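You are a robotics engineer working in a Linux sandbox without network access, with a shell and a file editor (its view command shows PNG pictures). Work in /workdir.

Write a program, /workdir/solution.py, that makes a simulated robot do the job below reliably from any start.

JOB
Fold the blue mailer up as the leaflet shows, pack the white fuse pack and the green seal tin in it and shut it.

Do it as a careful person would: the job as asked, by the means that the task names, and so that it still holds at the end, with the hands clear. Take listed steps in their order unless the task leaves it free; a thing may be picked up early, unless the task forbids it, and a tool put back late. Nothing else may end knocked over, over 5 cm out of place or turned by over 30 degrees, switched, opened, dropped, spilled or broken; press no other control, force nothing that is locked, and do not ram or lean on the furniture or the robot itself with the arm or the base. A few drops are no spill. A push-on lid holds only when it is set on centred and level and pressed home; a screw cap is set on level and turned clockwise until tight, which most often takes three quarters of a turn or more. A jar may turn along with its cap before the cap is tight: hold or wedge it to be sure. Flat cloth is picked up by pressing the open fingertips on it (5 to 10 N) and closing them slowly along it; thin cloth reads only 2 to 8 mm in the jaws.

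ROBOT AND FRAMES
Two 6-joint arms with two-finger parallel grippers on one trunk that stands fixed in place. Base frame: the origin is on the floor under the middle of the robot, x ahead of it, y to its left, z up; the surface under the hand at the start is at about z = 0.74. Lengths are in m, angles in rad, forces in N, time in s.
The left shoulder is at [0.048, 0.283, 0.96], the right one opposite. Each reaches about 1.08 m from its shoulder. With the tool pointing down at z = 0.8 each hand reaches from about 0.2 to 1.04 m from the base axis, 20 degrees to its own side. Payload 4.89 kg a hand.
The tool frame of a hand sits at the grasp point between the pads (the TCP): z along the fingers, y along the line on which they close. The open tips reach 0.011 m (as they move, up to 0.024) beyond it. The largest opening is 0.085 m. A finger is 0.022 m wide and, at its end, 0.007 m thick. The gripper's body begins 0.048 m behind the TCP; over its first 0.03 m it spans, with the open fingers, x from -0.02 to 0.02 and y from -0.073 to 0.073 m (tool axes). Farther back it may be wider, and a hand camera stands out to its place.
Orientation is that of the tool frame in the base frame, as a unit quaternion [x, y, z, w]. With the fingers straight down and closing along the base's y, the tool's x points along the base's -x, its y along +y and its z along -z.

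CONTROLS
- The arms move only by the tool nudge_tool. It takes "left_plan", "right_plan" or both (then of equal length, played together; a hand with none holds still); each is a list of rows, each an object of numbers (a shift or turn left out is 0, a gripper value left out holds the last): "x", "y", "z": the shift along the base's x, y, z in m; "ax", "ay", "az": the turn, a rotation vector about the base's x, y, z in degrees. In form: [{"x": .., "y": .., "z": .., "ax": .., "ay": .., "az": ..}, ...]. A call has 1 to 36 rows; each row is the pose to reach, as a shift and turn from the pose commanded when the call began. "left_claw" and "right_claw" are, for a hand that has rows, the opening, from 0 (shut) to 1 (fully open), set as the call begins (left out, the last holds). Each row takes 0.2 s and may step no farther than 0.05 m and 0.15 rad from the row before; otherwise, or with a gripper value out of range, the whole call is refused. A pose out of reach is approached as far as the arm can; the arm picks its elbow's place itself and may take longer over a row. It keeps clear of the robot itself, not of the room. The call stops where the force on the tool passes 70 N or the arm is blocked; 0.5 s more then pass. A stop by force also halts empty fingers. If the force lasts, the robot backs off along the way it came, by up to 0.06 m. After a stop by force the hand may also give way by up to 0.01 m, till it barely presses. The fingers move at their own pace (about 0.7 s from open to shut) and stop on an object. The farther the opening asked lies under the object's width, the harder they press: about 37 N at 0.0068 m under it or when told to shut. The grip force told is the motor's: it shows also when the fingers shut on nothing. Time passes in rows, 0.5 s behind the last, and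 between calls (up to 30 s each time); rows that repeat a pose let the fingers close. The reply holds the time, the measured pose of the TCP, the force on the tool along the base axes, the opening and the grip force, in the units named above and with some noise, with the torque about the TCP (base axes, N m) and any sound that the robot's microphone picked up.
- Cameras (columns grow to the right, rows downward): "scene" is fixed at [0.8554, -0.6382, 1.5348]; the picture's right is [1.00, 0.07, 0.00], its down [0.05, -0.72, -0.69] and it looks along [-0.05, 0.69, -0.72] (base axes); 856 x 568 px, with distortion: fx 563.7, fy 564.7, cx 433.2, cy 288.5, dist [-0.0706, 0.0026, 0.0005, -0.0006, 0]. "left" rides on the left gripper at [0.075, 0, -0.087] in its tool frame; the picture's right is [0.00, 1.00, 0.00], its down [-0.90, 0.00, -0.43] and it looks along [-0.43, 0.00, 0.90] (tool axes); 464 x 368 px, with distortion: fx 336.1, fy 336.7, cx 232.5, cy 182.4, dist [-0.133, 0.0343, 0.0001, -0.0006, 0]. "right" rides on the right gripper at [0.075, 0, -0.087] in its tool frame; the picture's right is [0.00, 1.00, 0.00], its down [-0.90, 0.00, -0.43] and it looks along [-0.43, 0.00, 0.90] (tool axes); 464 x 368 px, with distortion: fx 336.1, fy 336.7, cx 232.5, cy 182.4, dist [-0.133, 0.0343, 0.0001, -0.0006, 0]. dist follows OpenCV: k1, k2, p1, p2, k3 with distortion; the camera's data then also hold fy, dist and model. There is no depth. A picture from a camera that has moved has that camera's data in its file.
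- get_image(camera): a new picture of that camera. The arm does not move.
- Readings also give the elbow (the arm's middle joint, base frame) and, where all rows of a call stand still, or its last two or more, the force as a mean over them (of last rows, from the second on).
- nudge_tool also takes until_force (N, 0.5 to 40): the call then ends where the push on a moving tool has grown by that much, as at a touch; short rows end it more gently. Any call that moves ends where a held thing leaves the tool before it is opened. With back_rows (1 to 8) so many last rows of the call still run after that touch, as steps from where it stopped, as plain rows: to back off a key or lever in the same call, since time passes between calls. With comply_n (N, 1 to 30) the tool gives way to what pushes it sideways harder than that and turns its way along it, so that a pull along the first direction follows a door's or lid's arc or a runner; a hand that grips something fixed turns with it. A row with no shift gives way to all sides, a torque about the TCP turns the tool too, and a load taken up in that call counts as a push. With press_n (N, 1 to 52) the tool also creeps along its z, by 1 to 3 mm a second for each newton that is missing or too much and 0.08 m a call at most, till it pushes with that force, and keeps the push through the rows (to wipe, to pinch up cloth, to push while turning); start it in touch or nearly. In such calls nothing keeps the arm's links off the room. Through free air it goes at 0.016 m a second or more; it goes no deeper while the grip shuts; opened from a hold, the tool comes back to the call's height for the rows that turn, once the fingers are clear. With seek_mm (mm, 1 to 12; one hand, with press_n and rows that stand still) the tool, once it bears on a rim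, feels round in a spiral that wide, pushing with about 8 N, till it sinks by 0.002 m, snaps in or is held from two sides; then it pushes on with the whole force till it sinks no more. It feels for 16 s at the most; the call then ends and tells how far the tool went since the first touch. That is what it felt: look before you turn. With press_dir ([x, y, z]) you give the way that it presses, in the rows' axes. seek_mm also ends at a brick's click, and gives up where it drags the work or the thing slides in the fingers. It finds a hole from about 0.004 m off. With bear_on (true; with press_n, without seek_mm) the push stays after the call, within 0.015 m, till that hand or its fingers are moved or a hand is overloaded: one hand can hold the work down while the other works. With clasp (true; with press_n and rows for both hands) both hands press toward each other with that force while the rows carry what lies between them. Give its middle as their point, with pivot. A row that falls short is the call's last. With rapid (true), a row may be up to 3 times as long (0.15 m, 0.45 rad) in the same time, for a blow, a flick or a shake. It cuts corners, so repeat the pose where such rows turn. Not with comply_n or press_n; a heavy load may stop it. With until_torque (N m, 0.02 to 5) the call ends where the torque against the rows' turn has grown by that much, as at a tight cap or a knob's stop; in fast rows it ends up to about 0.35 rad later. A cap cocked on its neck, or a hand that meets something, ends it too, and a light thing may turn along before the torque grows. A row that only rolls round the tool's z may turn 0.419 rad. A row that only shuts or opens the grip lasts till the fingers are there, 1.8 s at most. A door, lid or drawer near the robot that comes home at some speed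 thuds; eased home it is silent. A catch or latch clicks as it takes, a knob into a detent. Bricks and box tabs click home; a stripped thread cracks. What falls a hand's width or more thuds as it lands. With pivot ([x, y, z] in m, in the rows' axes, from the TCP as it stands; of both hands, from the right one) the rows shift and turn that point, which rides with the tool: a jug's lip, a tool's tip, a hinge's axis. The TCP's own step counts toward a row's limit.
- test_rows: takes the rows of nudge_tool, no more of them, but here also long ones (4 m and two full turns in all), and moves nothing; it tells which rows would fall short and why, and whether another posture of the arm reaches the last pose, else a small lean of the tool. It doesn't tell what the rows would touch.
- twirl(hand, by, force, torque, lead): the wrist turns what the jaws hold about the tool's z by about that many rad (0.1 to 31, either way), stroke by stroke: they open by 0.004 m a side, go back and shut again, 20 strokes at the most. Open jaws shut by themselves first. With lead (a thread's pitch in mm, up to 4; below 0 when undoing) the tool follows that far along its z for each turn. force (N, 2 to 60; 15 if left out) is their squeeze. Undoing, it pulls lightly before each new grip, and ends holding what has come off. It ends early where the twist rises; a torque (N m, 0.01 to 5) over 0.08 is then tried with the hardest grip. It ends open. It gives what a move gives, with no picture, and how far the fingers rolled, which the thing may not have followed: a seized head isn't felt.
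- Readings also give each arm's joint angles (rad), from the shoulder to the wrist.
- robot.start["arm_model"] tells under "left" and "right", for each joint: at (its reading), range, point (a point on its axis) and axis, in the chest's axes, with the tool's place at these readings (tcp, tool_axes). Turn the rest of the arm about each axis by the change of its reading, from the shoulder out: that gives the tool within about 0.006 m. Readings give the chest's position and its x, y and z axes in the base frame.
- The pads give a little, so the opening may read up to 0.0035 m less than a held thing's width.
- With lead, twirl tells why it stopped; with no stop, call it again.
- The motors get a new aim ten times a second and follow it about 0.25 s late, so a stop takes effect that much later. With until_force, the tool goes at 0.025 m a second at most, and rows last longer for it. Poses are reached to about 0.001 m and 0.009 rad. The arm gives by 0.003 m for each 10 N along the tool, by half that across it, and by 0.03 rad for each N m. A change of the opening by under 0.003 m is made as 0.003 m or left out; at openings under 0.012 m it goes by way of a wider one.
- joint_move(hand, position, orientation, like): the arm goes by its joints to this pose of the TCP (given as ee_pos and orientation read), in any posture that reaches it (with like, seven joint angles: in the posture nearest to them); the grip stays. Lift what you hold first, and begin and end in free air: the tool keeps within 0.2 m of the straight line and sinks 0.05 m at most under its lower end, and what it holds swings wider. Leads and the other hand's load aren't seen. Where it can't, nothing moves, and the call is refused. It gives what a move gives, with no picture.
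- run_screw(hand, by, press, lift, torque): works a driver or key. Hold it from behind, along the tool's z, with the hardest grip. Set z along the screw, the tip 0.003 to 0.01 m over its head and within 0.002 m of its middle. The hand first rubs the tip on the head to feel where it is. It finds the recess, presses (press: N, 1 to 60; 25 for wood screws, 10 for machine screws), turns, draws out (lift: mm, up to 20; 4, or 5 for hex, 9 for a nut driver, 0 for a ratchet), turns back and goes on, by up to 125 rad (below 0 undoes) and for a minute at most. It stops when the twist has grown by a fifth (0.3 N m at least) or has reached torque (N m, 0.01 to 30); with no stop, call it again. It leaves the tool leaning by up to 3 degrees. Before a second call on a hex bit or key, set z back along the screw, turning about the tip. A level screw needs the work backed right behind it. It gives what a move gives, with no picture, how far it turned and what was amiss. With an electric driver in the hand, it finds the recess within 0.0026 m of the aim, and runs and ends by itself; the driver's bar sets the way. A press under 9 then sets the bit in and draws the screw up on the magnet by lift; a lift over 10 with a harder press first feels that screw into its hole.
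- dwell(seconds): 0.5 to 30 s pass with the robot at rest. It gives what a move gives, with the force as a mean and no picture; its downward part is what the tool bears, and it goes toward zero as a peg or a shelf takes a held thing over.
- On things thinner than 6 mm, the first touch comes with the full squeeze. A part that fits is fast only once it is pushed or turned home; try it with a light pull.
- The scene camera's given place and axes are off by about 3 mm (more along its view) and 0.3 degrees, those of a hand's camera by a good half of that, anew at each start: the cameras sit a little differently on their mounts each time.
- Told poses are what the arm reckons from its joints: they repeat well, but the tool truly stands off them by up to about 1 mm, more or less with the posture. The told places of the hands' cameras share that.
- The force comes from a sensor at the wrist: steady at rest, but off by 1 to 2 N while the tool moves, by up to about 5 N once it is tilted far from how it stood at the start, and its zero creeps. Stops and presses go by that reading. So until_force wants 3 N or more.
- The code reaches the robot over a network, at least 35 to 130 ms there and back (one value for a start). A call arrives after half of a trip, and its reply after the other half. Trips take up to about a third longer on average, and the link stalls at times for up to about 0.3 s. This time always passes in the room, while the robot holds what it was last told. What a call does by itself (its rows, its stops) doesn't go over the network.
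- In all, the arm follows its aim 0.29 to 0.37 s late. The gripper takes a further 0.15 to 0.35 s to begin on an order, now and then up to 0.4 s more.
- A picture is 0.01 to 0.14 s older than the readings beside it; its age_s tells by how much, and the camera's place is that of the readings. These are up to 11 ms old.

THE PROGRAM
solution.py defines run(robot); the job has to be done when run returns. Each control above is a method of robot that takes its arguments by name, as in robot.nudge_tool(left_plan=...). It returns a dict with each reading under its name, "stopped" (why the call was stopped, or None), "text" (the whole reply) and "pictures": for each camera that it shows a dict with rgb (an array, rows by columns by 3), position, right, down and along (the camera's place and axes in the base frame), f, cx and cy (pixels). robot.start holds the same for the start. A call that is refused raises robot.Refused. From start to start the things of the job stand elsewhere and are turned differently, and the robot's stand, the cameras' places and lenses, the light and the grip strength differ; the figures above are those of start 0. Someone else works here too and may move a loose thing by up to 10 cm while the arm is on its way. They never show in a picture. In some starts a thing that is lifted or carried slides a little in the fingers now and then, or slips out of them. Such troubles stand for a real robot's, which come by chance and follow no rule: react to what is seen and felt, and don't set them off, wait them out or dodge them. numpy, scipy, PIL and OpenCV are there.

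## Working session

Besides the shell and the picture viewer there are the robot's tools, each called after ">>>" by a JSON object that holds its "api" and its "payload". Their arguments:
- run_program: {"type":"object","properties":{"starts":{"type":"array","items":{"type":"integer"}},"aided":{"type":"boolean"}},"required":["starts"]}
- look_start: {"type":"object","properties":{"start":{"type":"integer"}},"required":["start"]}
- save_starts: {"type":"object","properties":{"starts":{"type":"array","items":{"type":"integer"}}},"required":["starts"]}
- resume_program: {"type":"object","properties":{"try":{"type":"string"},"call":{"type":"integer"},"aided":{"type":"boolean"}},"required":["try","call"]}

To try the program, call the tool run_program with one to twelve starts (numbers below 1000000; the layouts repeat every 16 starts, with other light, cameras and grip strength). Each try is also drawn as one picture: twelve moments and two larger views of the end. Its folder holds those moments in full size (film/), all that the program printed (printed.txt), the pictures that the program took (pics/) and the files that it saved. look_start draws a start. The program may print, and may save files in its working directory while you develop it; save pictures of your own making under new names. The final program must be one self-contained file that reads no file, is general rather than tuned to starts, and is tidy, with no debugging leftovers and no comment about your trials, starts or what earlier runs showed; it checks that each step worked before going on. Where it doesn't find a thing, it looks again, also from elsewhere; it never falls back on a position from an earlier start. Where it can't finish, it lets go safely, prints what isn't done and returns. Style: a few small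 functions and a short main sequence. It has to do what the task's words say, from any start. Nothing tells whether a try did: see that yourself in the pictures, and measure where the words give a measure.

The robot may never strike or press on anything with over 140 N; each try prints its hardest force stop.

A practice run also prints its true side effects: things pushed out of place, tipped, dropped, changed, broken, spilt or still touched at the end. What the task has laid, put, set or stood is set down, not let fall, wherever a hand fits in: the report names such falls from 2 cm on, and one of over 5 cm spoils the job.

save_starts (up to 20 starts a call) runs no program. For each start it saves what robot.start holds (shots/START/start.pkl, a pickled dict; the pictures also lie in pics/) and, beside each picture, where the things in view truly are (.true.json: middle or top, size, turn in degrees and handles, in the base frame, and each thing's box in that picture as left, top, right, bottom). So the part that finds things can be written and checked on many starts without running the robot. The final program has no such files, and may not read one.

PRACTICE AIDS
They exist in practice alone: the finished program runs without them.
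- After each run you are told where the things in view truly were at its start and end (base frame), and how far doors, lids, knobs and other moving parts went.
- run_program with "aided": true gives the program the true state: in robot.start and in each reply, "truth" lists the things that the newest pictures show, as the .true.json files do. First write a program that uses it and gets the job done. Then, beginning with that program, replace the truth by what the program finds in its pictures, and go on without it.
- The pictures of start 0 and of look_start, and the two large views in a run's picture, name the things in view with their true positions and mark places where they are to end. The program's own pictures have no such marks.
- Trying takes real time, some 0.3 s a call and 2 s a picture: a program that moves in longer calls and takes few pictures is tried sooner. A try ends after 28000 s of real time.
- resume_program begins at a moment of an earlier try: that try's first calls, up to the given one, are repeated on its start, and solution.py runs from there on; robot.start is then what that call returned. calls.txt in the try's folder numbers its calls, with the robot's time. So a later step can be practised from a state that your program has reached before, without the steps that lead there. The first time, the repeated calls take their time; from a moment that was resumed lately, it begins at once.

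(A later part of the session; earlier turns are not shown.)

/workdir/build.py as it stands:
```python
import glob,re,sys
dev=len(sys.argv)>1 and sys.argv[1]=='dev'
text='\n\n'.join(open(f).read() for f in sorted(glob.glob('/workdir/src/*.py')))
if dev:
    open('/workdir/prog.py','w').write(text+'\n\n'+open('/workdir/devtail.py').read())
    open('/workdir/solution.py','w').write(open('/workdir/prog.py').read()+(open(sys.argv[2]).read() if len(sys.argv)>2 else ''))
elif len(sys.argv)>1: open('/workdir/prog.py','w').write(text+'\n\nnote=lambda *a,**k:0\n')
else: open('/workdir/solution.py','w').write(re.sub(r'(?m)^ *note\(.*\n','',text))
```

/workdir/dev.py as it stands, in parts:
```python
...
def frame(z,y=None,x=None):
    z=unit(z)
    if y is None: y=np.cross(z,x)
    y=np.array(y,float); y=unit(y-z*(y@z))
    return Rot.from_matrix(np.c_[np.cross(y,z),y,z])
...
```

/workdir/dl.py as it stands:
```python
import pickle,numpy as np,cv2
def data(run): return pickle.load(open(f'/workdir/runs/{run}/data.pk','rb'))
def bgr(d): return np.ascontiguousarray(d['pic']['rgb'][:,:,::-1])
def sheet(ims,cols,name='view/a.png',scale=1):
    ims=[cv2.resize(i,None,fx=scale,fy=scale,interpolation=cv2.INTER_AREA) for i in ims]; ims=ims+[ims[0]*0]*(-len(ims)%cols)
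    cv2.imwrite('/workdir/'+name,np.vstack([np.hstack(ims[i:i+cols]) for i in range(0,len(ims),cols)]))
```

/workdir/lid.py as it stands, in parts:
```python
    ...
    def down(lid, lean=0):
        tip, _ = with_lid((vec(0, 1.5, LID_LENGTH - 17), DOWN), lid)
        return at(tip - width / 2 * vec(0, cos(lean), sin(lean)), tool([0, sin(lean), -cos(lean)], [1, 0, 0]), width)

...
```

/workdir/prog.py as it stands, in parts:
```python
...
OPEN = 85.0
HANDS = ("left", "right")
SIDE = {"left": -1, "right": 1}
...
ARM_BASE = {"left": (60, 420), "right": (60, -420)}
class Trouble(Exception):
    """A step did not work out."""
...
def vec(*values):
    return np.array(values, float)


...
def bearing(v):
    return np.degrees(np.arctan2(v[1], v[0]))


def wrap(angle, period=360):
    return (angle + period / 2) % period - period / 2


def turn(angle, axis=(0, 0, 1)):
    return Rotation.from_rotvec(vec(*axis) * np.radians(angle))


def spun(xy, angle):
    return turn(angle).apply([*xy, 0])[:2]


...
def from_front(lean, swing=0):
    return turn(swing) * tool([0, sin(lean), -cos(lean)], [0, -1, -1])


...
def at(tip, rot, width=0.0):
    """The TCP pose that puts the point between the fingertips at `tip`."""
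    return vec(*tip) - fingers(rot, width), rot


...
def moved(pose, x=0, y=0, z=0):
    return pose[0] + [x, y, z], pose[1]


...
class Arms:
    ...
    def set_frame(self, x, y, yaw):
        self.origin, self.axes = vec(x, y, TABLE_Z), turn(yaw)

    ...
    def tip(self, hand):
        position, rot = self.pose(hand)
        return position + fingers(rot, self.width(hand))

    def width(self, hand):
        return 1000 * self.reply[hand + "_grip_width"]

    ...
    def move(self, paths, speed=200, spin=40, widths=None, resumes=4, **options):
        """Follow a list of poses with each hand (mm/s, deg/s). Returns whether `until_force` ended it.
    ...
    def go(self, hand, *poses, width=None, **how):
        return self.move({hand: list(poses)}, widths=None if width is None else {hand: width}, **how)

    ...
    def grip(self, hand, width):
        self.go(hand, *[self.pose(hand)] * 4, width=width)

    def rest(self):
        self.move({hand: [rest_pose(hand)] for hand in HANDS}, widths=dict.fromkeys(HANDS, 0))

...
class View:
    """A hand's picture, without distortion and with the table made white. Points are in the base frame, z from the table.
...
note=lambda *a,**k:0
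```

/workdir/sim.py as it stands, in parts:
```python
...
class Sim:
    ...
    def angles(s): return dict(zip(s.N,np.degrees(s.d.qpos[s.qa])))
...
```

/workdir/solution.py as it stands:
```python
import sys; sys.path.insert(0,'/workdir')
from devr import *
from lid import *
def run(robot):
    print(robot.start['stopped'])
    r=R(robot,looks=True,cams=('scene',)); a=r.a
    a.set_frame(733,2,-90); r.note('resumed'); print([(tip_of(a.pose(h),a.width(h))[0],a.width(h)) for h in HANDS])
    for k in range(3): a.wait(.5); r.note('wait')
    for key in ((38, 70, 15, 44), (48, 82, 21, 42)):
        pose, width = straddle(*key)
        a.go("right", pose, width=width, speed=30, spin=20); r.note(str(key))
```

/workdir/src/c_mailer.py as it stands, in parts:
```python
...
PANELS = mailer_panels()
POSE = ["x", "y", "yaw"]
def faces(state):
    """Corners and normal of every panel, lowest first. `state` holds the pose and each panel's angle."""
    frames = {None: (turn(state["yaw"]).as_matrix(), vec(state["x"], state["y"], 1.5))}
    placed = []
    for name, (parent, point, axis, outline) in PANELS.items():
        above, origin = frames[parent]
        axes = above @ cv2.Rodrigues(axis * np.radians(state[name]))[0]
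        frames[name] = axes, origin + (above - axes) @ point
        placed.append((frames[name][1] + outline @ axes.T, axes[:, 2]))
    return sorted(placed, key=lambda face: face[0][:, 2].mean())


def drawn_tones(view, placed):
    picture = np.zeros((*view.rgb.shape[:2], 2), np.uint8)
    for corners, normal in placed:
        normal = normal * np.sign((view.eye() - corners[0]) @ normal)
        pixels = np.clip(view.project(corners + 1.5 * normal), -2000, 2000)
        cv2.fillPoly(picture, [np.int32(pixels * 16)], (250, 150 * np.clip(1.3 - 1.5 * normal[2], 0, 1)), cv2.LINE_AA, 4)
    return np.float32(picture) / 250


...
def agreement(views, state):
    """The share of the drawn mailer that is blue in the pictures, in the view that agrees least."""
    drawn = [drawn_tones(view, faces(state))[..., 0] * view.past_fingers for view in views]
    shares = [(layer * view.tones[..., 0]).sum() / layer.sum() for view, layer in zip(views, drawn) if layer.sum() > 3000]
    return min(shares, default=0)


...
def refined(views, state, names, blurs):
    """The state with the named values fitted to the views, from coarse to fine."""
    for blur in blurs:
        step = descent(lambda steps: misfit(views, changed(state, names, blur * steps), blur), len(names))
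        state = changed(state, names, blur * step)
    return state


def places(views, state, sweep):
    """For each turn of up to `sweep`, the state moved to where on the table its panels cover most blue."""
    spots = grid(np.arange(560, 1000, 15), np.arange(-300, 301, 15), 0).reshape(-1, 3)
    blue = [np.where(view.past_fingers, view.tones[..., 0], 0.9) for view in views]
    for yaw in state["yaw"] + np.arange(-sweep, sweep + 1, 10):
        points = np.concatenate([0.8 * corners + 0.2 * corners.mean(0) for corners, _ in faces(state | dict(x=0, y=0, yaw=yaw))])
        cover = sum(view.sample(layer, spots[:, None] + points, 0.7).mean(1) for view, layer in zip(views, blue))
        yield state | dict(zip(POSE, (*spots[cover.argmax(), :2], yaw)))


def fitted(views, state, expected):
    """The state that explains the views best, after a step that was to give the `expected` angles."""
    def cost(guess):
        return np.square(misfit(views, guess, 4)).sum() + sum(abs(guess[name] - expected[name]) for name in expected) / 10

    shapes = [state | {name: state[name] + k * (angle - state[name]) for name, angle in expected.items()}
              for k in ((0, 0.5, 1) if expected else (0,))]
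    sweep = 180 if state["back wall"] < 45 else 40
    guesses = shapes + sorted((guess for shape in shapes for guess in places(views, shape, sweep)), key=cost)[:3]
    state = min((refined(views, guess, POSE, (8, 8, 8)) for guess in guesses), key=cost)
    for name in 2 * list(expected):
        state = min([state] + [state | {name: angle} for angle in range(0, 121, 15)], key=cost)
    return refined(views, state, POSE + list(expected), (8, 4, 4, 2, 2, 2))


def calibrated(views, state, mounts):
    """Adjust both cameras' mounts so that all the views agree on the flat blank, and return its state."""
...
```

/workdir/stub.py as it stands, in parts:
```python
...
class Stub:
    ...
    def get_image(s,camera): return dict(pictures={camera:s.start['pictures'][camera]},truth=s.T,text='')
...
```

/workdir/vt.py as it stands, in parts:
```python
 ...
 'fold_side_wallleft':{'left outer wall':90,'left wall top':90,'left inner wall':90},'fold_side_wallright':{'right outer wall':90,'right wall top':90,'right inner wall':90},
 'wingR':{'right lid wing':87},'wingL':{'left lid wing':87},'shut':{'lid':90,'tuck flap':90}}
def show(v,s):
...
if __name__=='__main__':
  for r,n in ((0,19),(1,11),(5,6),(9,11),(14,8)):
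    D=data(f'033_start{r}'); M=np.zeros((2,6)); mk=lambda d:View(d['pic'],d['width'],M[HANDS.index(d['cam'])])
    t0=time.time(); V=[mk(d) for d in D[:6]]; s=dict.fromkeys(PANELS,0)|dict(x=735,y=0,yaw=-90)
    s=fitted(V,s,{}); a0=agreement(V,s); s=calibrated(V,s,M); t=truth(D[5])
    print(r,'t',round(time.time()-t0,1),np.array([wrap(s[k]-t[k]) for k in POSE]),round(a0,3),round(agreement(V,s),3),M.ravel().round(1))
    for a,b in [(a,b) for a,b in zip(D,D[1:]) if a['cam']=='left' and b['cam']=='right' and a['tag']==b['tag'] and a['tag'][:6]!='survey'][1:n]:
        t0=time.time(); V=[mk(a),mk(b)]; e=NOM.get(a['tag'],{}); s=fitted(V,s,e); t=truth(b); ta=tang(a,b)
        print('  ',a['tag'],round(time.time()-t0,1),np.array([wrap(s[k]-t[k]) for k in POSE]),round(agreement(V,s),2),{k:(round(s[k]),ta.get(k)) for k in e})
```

View /workdir/view/a.png

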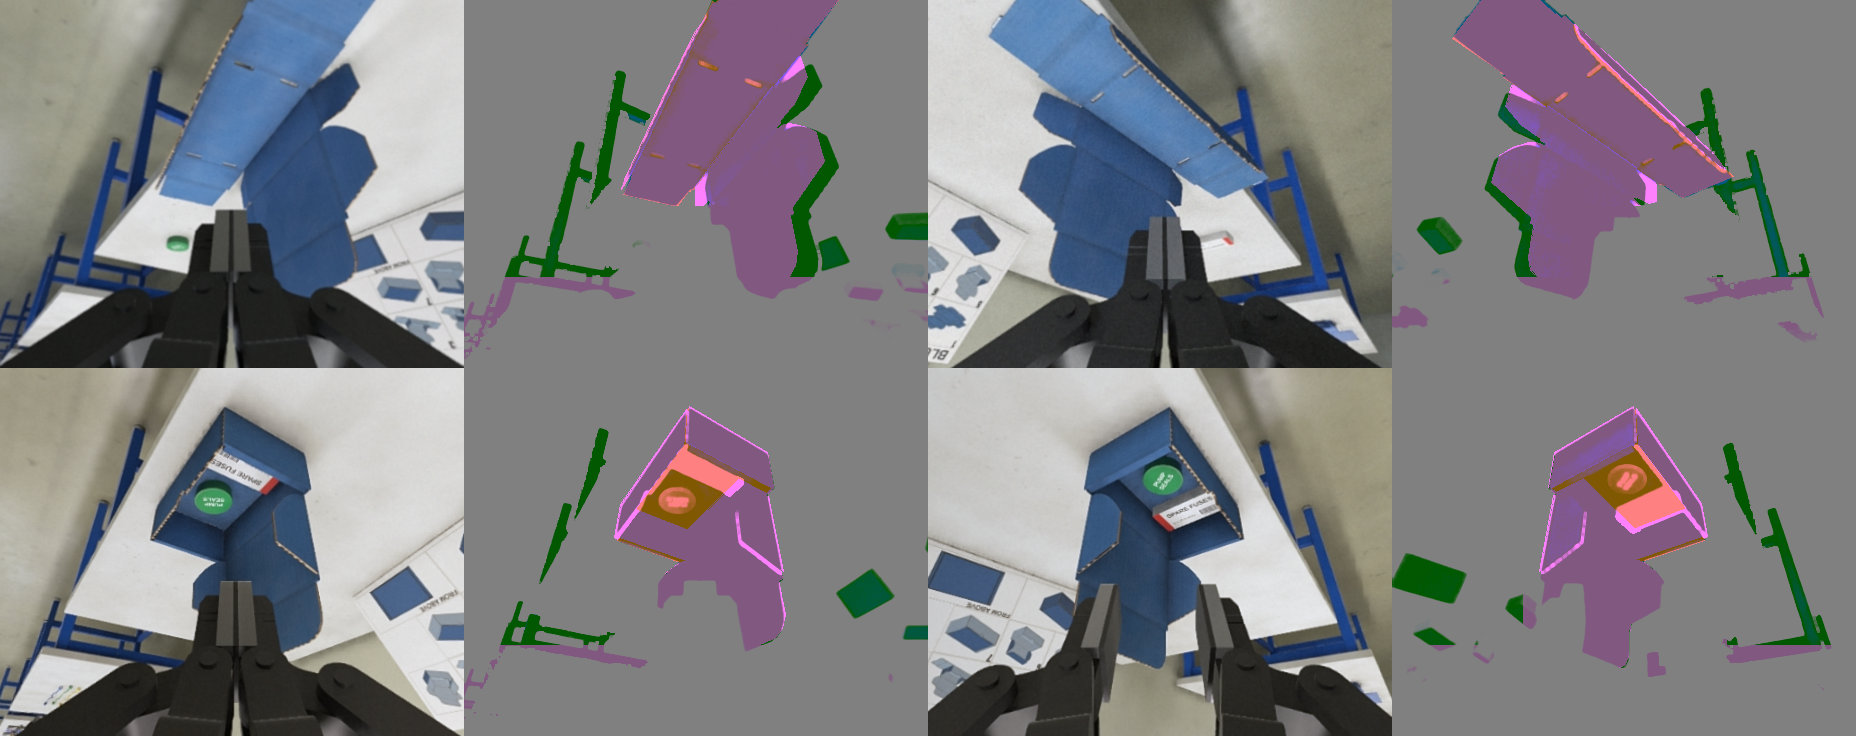

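```bash
cd /workdir && python3 - <<'E'
s=open('src/c_mailer.py').read()
s=s.replace('''    return refined(views, state, POSE + list(expected), (8, 4, 4, 2, 2, 2))
''','''    walls = [name for name in ("back wall", "front wall") if state[name] > 20 and name not in expected]
    return refined(views, state, POSE + walls + list(expected), (8, 4, 4, 2, 2, 2))
''')
open('src/c_mailer.py','w').write(s)
s=open('vt.py').read()
s=s.replace("'wingR':{'right lid wing':87},'wingL':{'left lid wing':87}","'wingR':{'right lid wing':87,'lid':0},'wingL':{'left lid wing':87,'lid':0}").replace("for k in e})","for k in list(e)+['back wall','front wall']})").replace("        print('  ',a","        if a['tag']!='drag': print('  ',a").replace(",(5,6),(9,11),(14,8)",",(9,11)")
open('vt.py','w').write(s)
E
python3 build.py lib && python3 vt.py
```

```text
0 t 4.9 [-0.4  0.3 -0.5] 0.975 0.985 [-1.4  0.6  0.4  0.2  0.  -0.   0.2  0.8 -0.4  0.1  0.  -0. ]
   fold_back_wall 3.1 [1.1 0.7 0.1] 0.97 {'back wall': (88, None), 'front wall': (0, None)}
   fold_front_wall 1.8 [1.7 1.3 0.2] 0.94 {'front wall': (87, None), 'left front ear': (-28, -15.0), 'right front ear': (-18, -15.0), 'back wall': (87, None)}
   fold_earsright 2.0 [ 1.1  1.6 -0.4] 0.95 {'right front ear': (89, 92.6), 'right back ear': (92, 91.6), 'front wall': (84, None), 'back wall': (81, None)}
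   fold_earsleft 2.1 [-0.   0.9  0.1] 0.95 {'left front ear': (88, 92.5), 'left back ear': (93, 90.8), 'front wall': (83, None), 'back wall': (80, None)}
   right_wallsleft 1.6 [0.5 1.3 0.1] 0.95 {'front wall': (90, None), 'back wall': (89, None)}
   fold_side_wallleft 1.6 [ 0.9 -0.1 -0.7] 0.96 {'left outer wall': (91, 89.6), 'left wall top': (79, 80.6), 'left inner wall': (85, 98.7), 'back wall': (89, None), 'front wall': (89, None)}
   fold_side_wallright 2.2 [ 1.6  1.4 -0.3] 0.95 {'right outer wall': (90, 89.6), 'right wall top': (81, 81.1), 'right inner wall': (83, 98.2), 'back wall': (90, None), 'front wall': (89, None)}
   push_inright 1.1 [ 3.5  0.8 -1. ] 0.96 {'back wall': (91, None), 'front wall': (88, 89.4)}
   packed 1.1 [ 2.2  0.9 -0.8] 0.87 {'back wall': (90, None), 'front wall': (88, None)}
   packed 1.1 [ 2.1  1.  -0.7] 0.85 {'back wall': (90, None), 'front wall': (92, None)}
   wingR 2.1 [ 2.5  1.3 -0.2] 0.83 {'right lid wing': (94, 87.2), 'lid': (-3, -1.4), 'back wall': (91, None), 'front wall': (98, None)}
   wingL 2.1 [ 2.4  0.2 -0.2] 0.83 {'left lid wing': (84, 88.2), 'lid': (-7, -1.4), 'back wall': (94, None), 'front wall': (103, None)}
   shut 2.1 [3.  0.5 0.2] 0.83 {'lid': (43, 48.0), 'tuck flap': (60, 55.2), 'back wall': (95, None), 'front wall': (88, None)}
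1 t 6.4 [-0.8  0.   0.5] 0.973 0.988 [ 0.6  1.3  0.7  0.1 -0.  -0.3 -1.2  0.1 -3.2  0.1  0.1  0.2]
   fold_back_wall 3.1 [-0.4  0.3 -0.6] 0.98 {'back wall': (89, None), 'front wall': (0, None)}
   fold_front_wall 2.1 [ 1.2  0.9 -0.5] 0.95 {'front wall': (71, 71.3), 'left front ear': (-1, 0.2), 'right front ear': (-2, 0.1), 'back wall': (82, None)}
   fold_earsright 2.2 [-2.1 -0.1  0.4] 0.97 {'right front ear': (88, 87.6), 'right back ear': (92, 91.5), 'front wall': (76, None), 'back wall': (81, None)}
   fold_earsleft 2.2 [-3.  -0.3 -0.4] 0.97 {'left front ear': (93, 91.4), 'left back ear': (93, 91.6), 'front wall': (76, None), 'back wall': (79, None)}
9 t 5.2 [0.8 0.6 0.4] 0.976 0.982 [-0.4  2.   1.8  0.2  0.   0.1 -0.4  0.4  1.5  0.1 -0.   0.1]
   fold_back_wall 2.2 [1.3 2.  0.2] 0.98 {'back wall': (89, None), 'front wall': (0, None)}
   fold_front_wall 1.5 [ 2.9  2.2 -0.4] 0.95 {'front wall': (69, 70.7), 'left front ear': (-1, 0.2), 'right front ear': (-4, 0.2), 'back wall': (83, None)}
   fold_earsright 1.8 [1.7 2.1 0.3] 0.97 {'right front ear': (87, 89.0), 'right back ear': (90, 90.9), 'front wall': (63, None), 'back wall': (82, None)}
   fold_earsleft 1.6 [-3.2  1.2  0.6] 0.98 {'left front ear': (94, 90.8), 'left back ear': (94, 91.8), 'front wall': (79, None), 'back wall': (80, None)}
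```

```bash
cd /workdir && python3 - <<'E'
s=open('src/c_mailer.py').read()
s=s.replace('''    walls = [name for name in ("back wall", "front wall") if state[name] > 20 and name not in expected]
    return refined(views, state, POSE + walls + list(expected), (8, 4, 4, 2, 2, 2))
''','''    return refined(views, state, [*POSE, *expected, *loose], (8, 4, 4, 2, 2, 2))
''')
s=s.replace('''def fitted(views, state, expected):
    """The state that explains the views best, after a step that was to give the `expected` angles."""''','''def fitted(views, state, expected, loose):
    """The state that explains the views best, after a step that was to give the `expected` angles and may bend the `loose` panels."""''')
s=s.replace('''"""Corners and normal of every panel, lowest first.''','''"""Corners, normal and shade of every panel, lowest first.''')
s=s.replace('''        placed.append((frames[name][1] + outline @ axes.T, axes[:, 2]))
''','''        walled_in = name == "base" and min(state["left outer wall"], state["right outer wall"]) > 60
        placed.append((frames[name][1] + outline @ axes.T, axes[:, 2], 1 if walled_in else np.clip(1.3 - 1.5 * abs(axes[2, 2]), 0, 1)))
''')
s=s.replace('''    for corners, normal in placed:''','''    for corners, normal, shade in placed:''').replace("150 * np.clip(1.3 - 1.5 * normal[2], 0, 1))","150 * shade)").replace("for corners, _ in faces(","for corners, *_ in faces(")
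open('src/c_mailer.py','w').write(s)
s=open('vt.py').read()
s=s.replace("fitted(V,s,{})","fitted(V,s,{},())").replace("s=fitted(V,s,e)","s=fitted(V,s,e,['back wall'] if 'front_wall' in a['tag'] else [])").replace("list(e)+['back wall','front wall']","e").replace(",(1,11),(9,11)",",")
open('vt.py','w').write(s)
E
python3 build.py lib && python3 vt.py
```

```text
0 t 5.5 [-0.4  0.3 -0.5] 0.975 0.985 [-1.4  0.6  0.4  0.2  0.  -0.   0.2  0.8 -0.4  0.1  0.  -0. ]
   fold_back_wall 3.1 [1.1 0.7 0.1] 0.97 {'back wall': (88, None)}
   fold_front_wall 1.8 [1.7 1.3 0.2] 0.94 {'front wall': (87, None), 'left front ear': (-28, -15.0), 'right front ear': (-18, -15.0)}
   fold_earsright 1.9 [ 1.1  1.4 -0.4] 0.95 {'right front ear': (88, 92.6), 'right back ear': (92, 91.6), 'front wall': (84, None), 'back wall': (81, None)}
   fold_earsleft 1.6 [-0.   0.9  0. ] 0.95 {'left front ear': (88, 92.5), 'left back ear': (93, 90.8), 'front wall': (82, None), 'back wall': (80, None)}
   right_wallsleft 1.3 [0.4 1.3 0. ] 0.95 {'front wall': (90, None), 'back wall': (89, None)}
   fold_side_wallleft 1.4 [ 0.8 -0.3 -0.6] 0.96 {'left outer wall': (92, 89.6), 'left wall top': (77, 80.6), 'left inner wall': (87, 98.7)}
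   fold_side_wallright 1.4 [-1.   1.2 -0.6] 0.92 {'right outer wall': (60, 89.6), 'right wall top': (96, 81.1), 'right inner wall': (91, 98.2)}
   push_inright 0.7 [2.2 0.2 0.3] 0.94 {}
   packed 0.6 [ 0.1  0.8 -0.1] 0.85 {}
   packed 0.7 [ 0.6  0.4 -0.1] 0.83 {}
   wingR 1.3 [2.6 1.1 0.7] 0.82 {'right lid wing': (92, 87.2), 'lid': (0, -1.4)}
   wingL 1.5 [2.6 0.3 0.6] 0.82 {'left lid wing': (90, 88.2), 'lid': (1, -1.4)}
   shut 1.4 [ 1.5  0.7 -0.2] 0.79 {'lid': (52, 48.0), 'tuck flap': (62, 55.2)}
```

```bash
cd /workdir && python3 - <<'E'
s=open('src/c_mailer.py').read()
s=s.replace('''"""Corners, normal and shade of every panel, lowest first.''','''"""Corners and normal of every panel, lowest first.''')
s=s.replace('''        walled_in = name == "base" and min(state["left outer wall"], state["right outer wall"]) > 60
        placed.append((frames[name][1] + outline @ axes.T, axes[:, 2], 1 if walled_in else np.clip(1.3 - 1.5 * abs(axes[2, 2]), 0, 1)))
''','''        placed.append((frames[name][1] + outline @ axes.T, axes[:, 2]))
''')
s=s.replace('''    for corners, normal, shade in placed:''','''    for corners, normal in placed:''').replace("150 * shade)","150 * np.clip(1.3 - 1.5 * normal[2], 0, 1))").replace("for corners, *_ in faces(","for corners, _ in faces(")
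open('src/c_mailer.py','w').write(s)
E
cat > src/d_scene.py <<'E'
# ---------------------------------------------------------------- what is where

Thing = namedtuple("Thing", "name width spot parking place")
PACK = Thing("fuse pack", 45, spot_pack, 130, (-28, 2))
TIN = Thing("seal tin", 54, spot_tin, 250, (24, -2))


class Scene:
    """The table's edge, the mailer and the two things as the hands' cameras last showed them."""

    def __init__(self, arms):
        self.arms = arms
        self.mounts = np.zeros((2, 6))
        self.edge = None
        self.mailer = dict.fromkeys(PANELS, 0) | dict(x=735, y=0, yaw=-90)
        self.things = {}

    def view(self, hand):
        picture = self.arms.robot.get_image(camera=hand)["pictures"][hand]
        return View(picture, self.arms.width(hand), self.mounts[HANDS.index(hand)])

    def spot(self, thing, view, floor=0):
        place = thing.spot(view, floor)
        if place is not None:
            self.things[thing] = place
        note(thing=thing, place=place)
        return place is not None

    def survey(self, aside=330):
        """Look over the whole table, first along its edge and then farther in."""
        views = []
        self.arms.set_frame(0, 0, 0)
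        for x, lean in ((665, -15), (795, 0)):
            rot = from_front(lean, -90)
            self.arms.move({hand: [at([x, -SIDE[hand] * aside, 350], rot)] for hand in HANDS}, widths=dict.fromkeys(HANDS, OPEN))
            views += map(self.view, HANDS)
        for view in views:
            self.spot(PACK, view)
            self.spot(TIN, view)
        return views

    def overlook(self, x, y):
        """Both hands' views from either side of that spot."""
        self.arms.set_frame(np.clip(x, 600, 800), np.clip(y, -60, 60), -90)
        self.arms.rest()
        return [self.view(hand) for hand in HANDS]

    def first_look(self):
        for aside in (330, 260, 400):
            views = self.survey(aside) + self.overlook(735, 0)
            edges = [edge for edge in map(table_edge, views[:2]) if edge is not None]
            self.mounts[:] = 0
            self.mailer = calibrated(views, fitted(views, self.mailer, {}, ()), self.mounts)
            note(scene=self, agreement=agreement(views, self.mailer), edges=edges)
            if edges and np.ptp(edges) < 8 and len(self.things) == 2 and agreement(views, self.mailer) > 0.9:
                self.edge = np.mean(edges)
                return
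        raise Trouble("the table's edge, the flat mailer and both things were not all found")

    def locate(self, expected=None, loose=(), near=None):
        """Measure the mailer anew and make its frame that of the arms."""
        x, y = (self.mailer["x"], self.mailer["y"]) if near is None else near
        for look in (lambda: self.overlook(x, y), lambda: self.survey() + self.overlook(735, 0)):
            views = look()
            state = fitted(views, self.mailer, expected or {}, loose)
            note(scene=self, state=state, agreement=agreement(views, state))
            if agreement(views, state) > 0.7:
                self.mailer = state
                return self.use_mailer_frame()
        raise Trouble("the mailer is not to be seen")

    def use_mailer_frame(self):
        self.arms.set_frame(*(self.mailer[name] for name in POSE))

    def from_mailer(self, x, y):
        return vec(self.mailer["x"], self.mailer["y"]) + spun((x, y), self.mailer["yaw"])

    def in_mailer(self, thing):
        """The thing's x, y and heading in the mailer's frame."""
        place, yaw = self.things[thing], self.mailer["yaw"]
        return *spun(place[:2] - self.from_mailer(0, 0), -yaw), place[2] - yaw
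E
cat > src/e_things.py <<'E'
# ---------------------------------------------------------------- moving the things

GRIP_HEIGHT = 4.5
BOX_FLOOR = 3.0
HOLDING = from_front(10)


def close_on(arms, hand, thing, x, y, floor, rot):
    """Lower the open jaws round the thing, grip it and lift it just clear."""
    if arms.go(hand, at([x, y, floor + GRIP_HEIGHT], rot, thing.width), speed=25, until_force=10):
        raise Trouble(f"the fingers came down on something beside the {thing.name}")
    arms.grip(hand, 0)
    carry(arms, hand, thing, moved(arms.pose(hand), z=10), speed=50)


def carry(arms, hand, thing, *poses, speed=120, **options):
    touched = arms.go(hand, *poses, speed=speed, resumes=0, **options)
    if not holds(arms, hand, thing):
        raise Trouble(f"the {thing.name} is not in the jaws")
    return touched


def holds(arms, hand, thing):
    return abs(arms.width(hand) - thing.width) < 5


def lower(arms, hand, thing, x, y, floor):
    """Take the thing down until it stands on the floor, or on whatever comes first. Returns whether it is down."""
    pose, height = at([x, y, floor + GRIP_HEIGHT], HOLDING, thing.width), np.inf
    while carry(arms, hand, thing, pose, speed=25, until_force=3) and arms.tip(hand)[2] < height - 3:
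        height = arms.tip(hand)[2]
    note(text=f"lowered to {arms.tip(hand)}")
    return arms.tip(hand)[2] < floor + 20


def take(scene, thing):
    """Pick the thing up from the table, looking until it lies right under the hand. Returns that hand."""
    arms, unseen = scene.arms, 0
    for height in (110, 110, 110, 50, 50, 50)[2:] * 3:
        x, y, heading = before = scene.things[thing]
        hand = "left" if y > 0 else "right"
        outward = bearing(vec(x, y) - ARM_BASE[hand])
        rot = turn(wrap(heading - outward, 180) + outward - 90) * HOLDING
        arms.set_frame(0, 0, 0)
        arms.go(hand, at([x, y, height], rot, thing.width), width=thing.width + 30)
    return hand
E
python3 build.py lib
```

```text
(no output)
```

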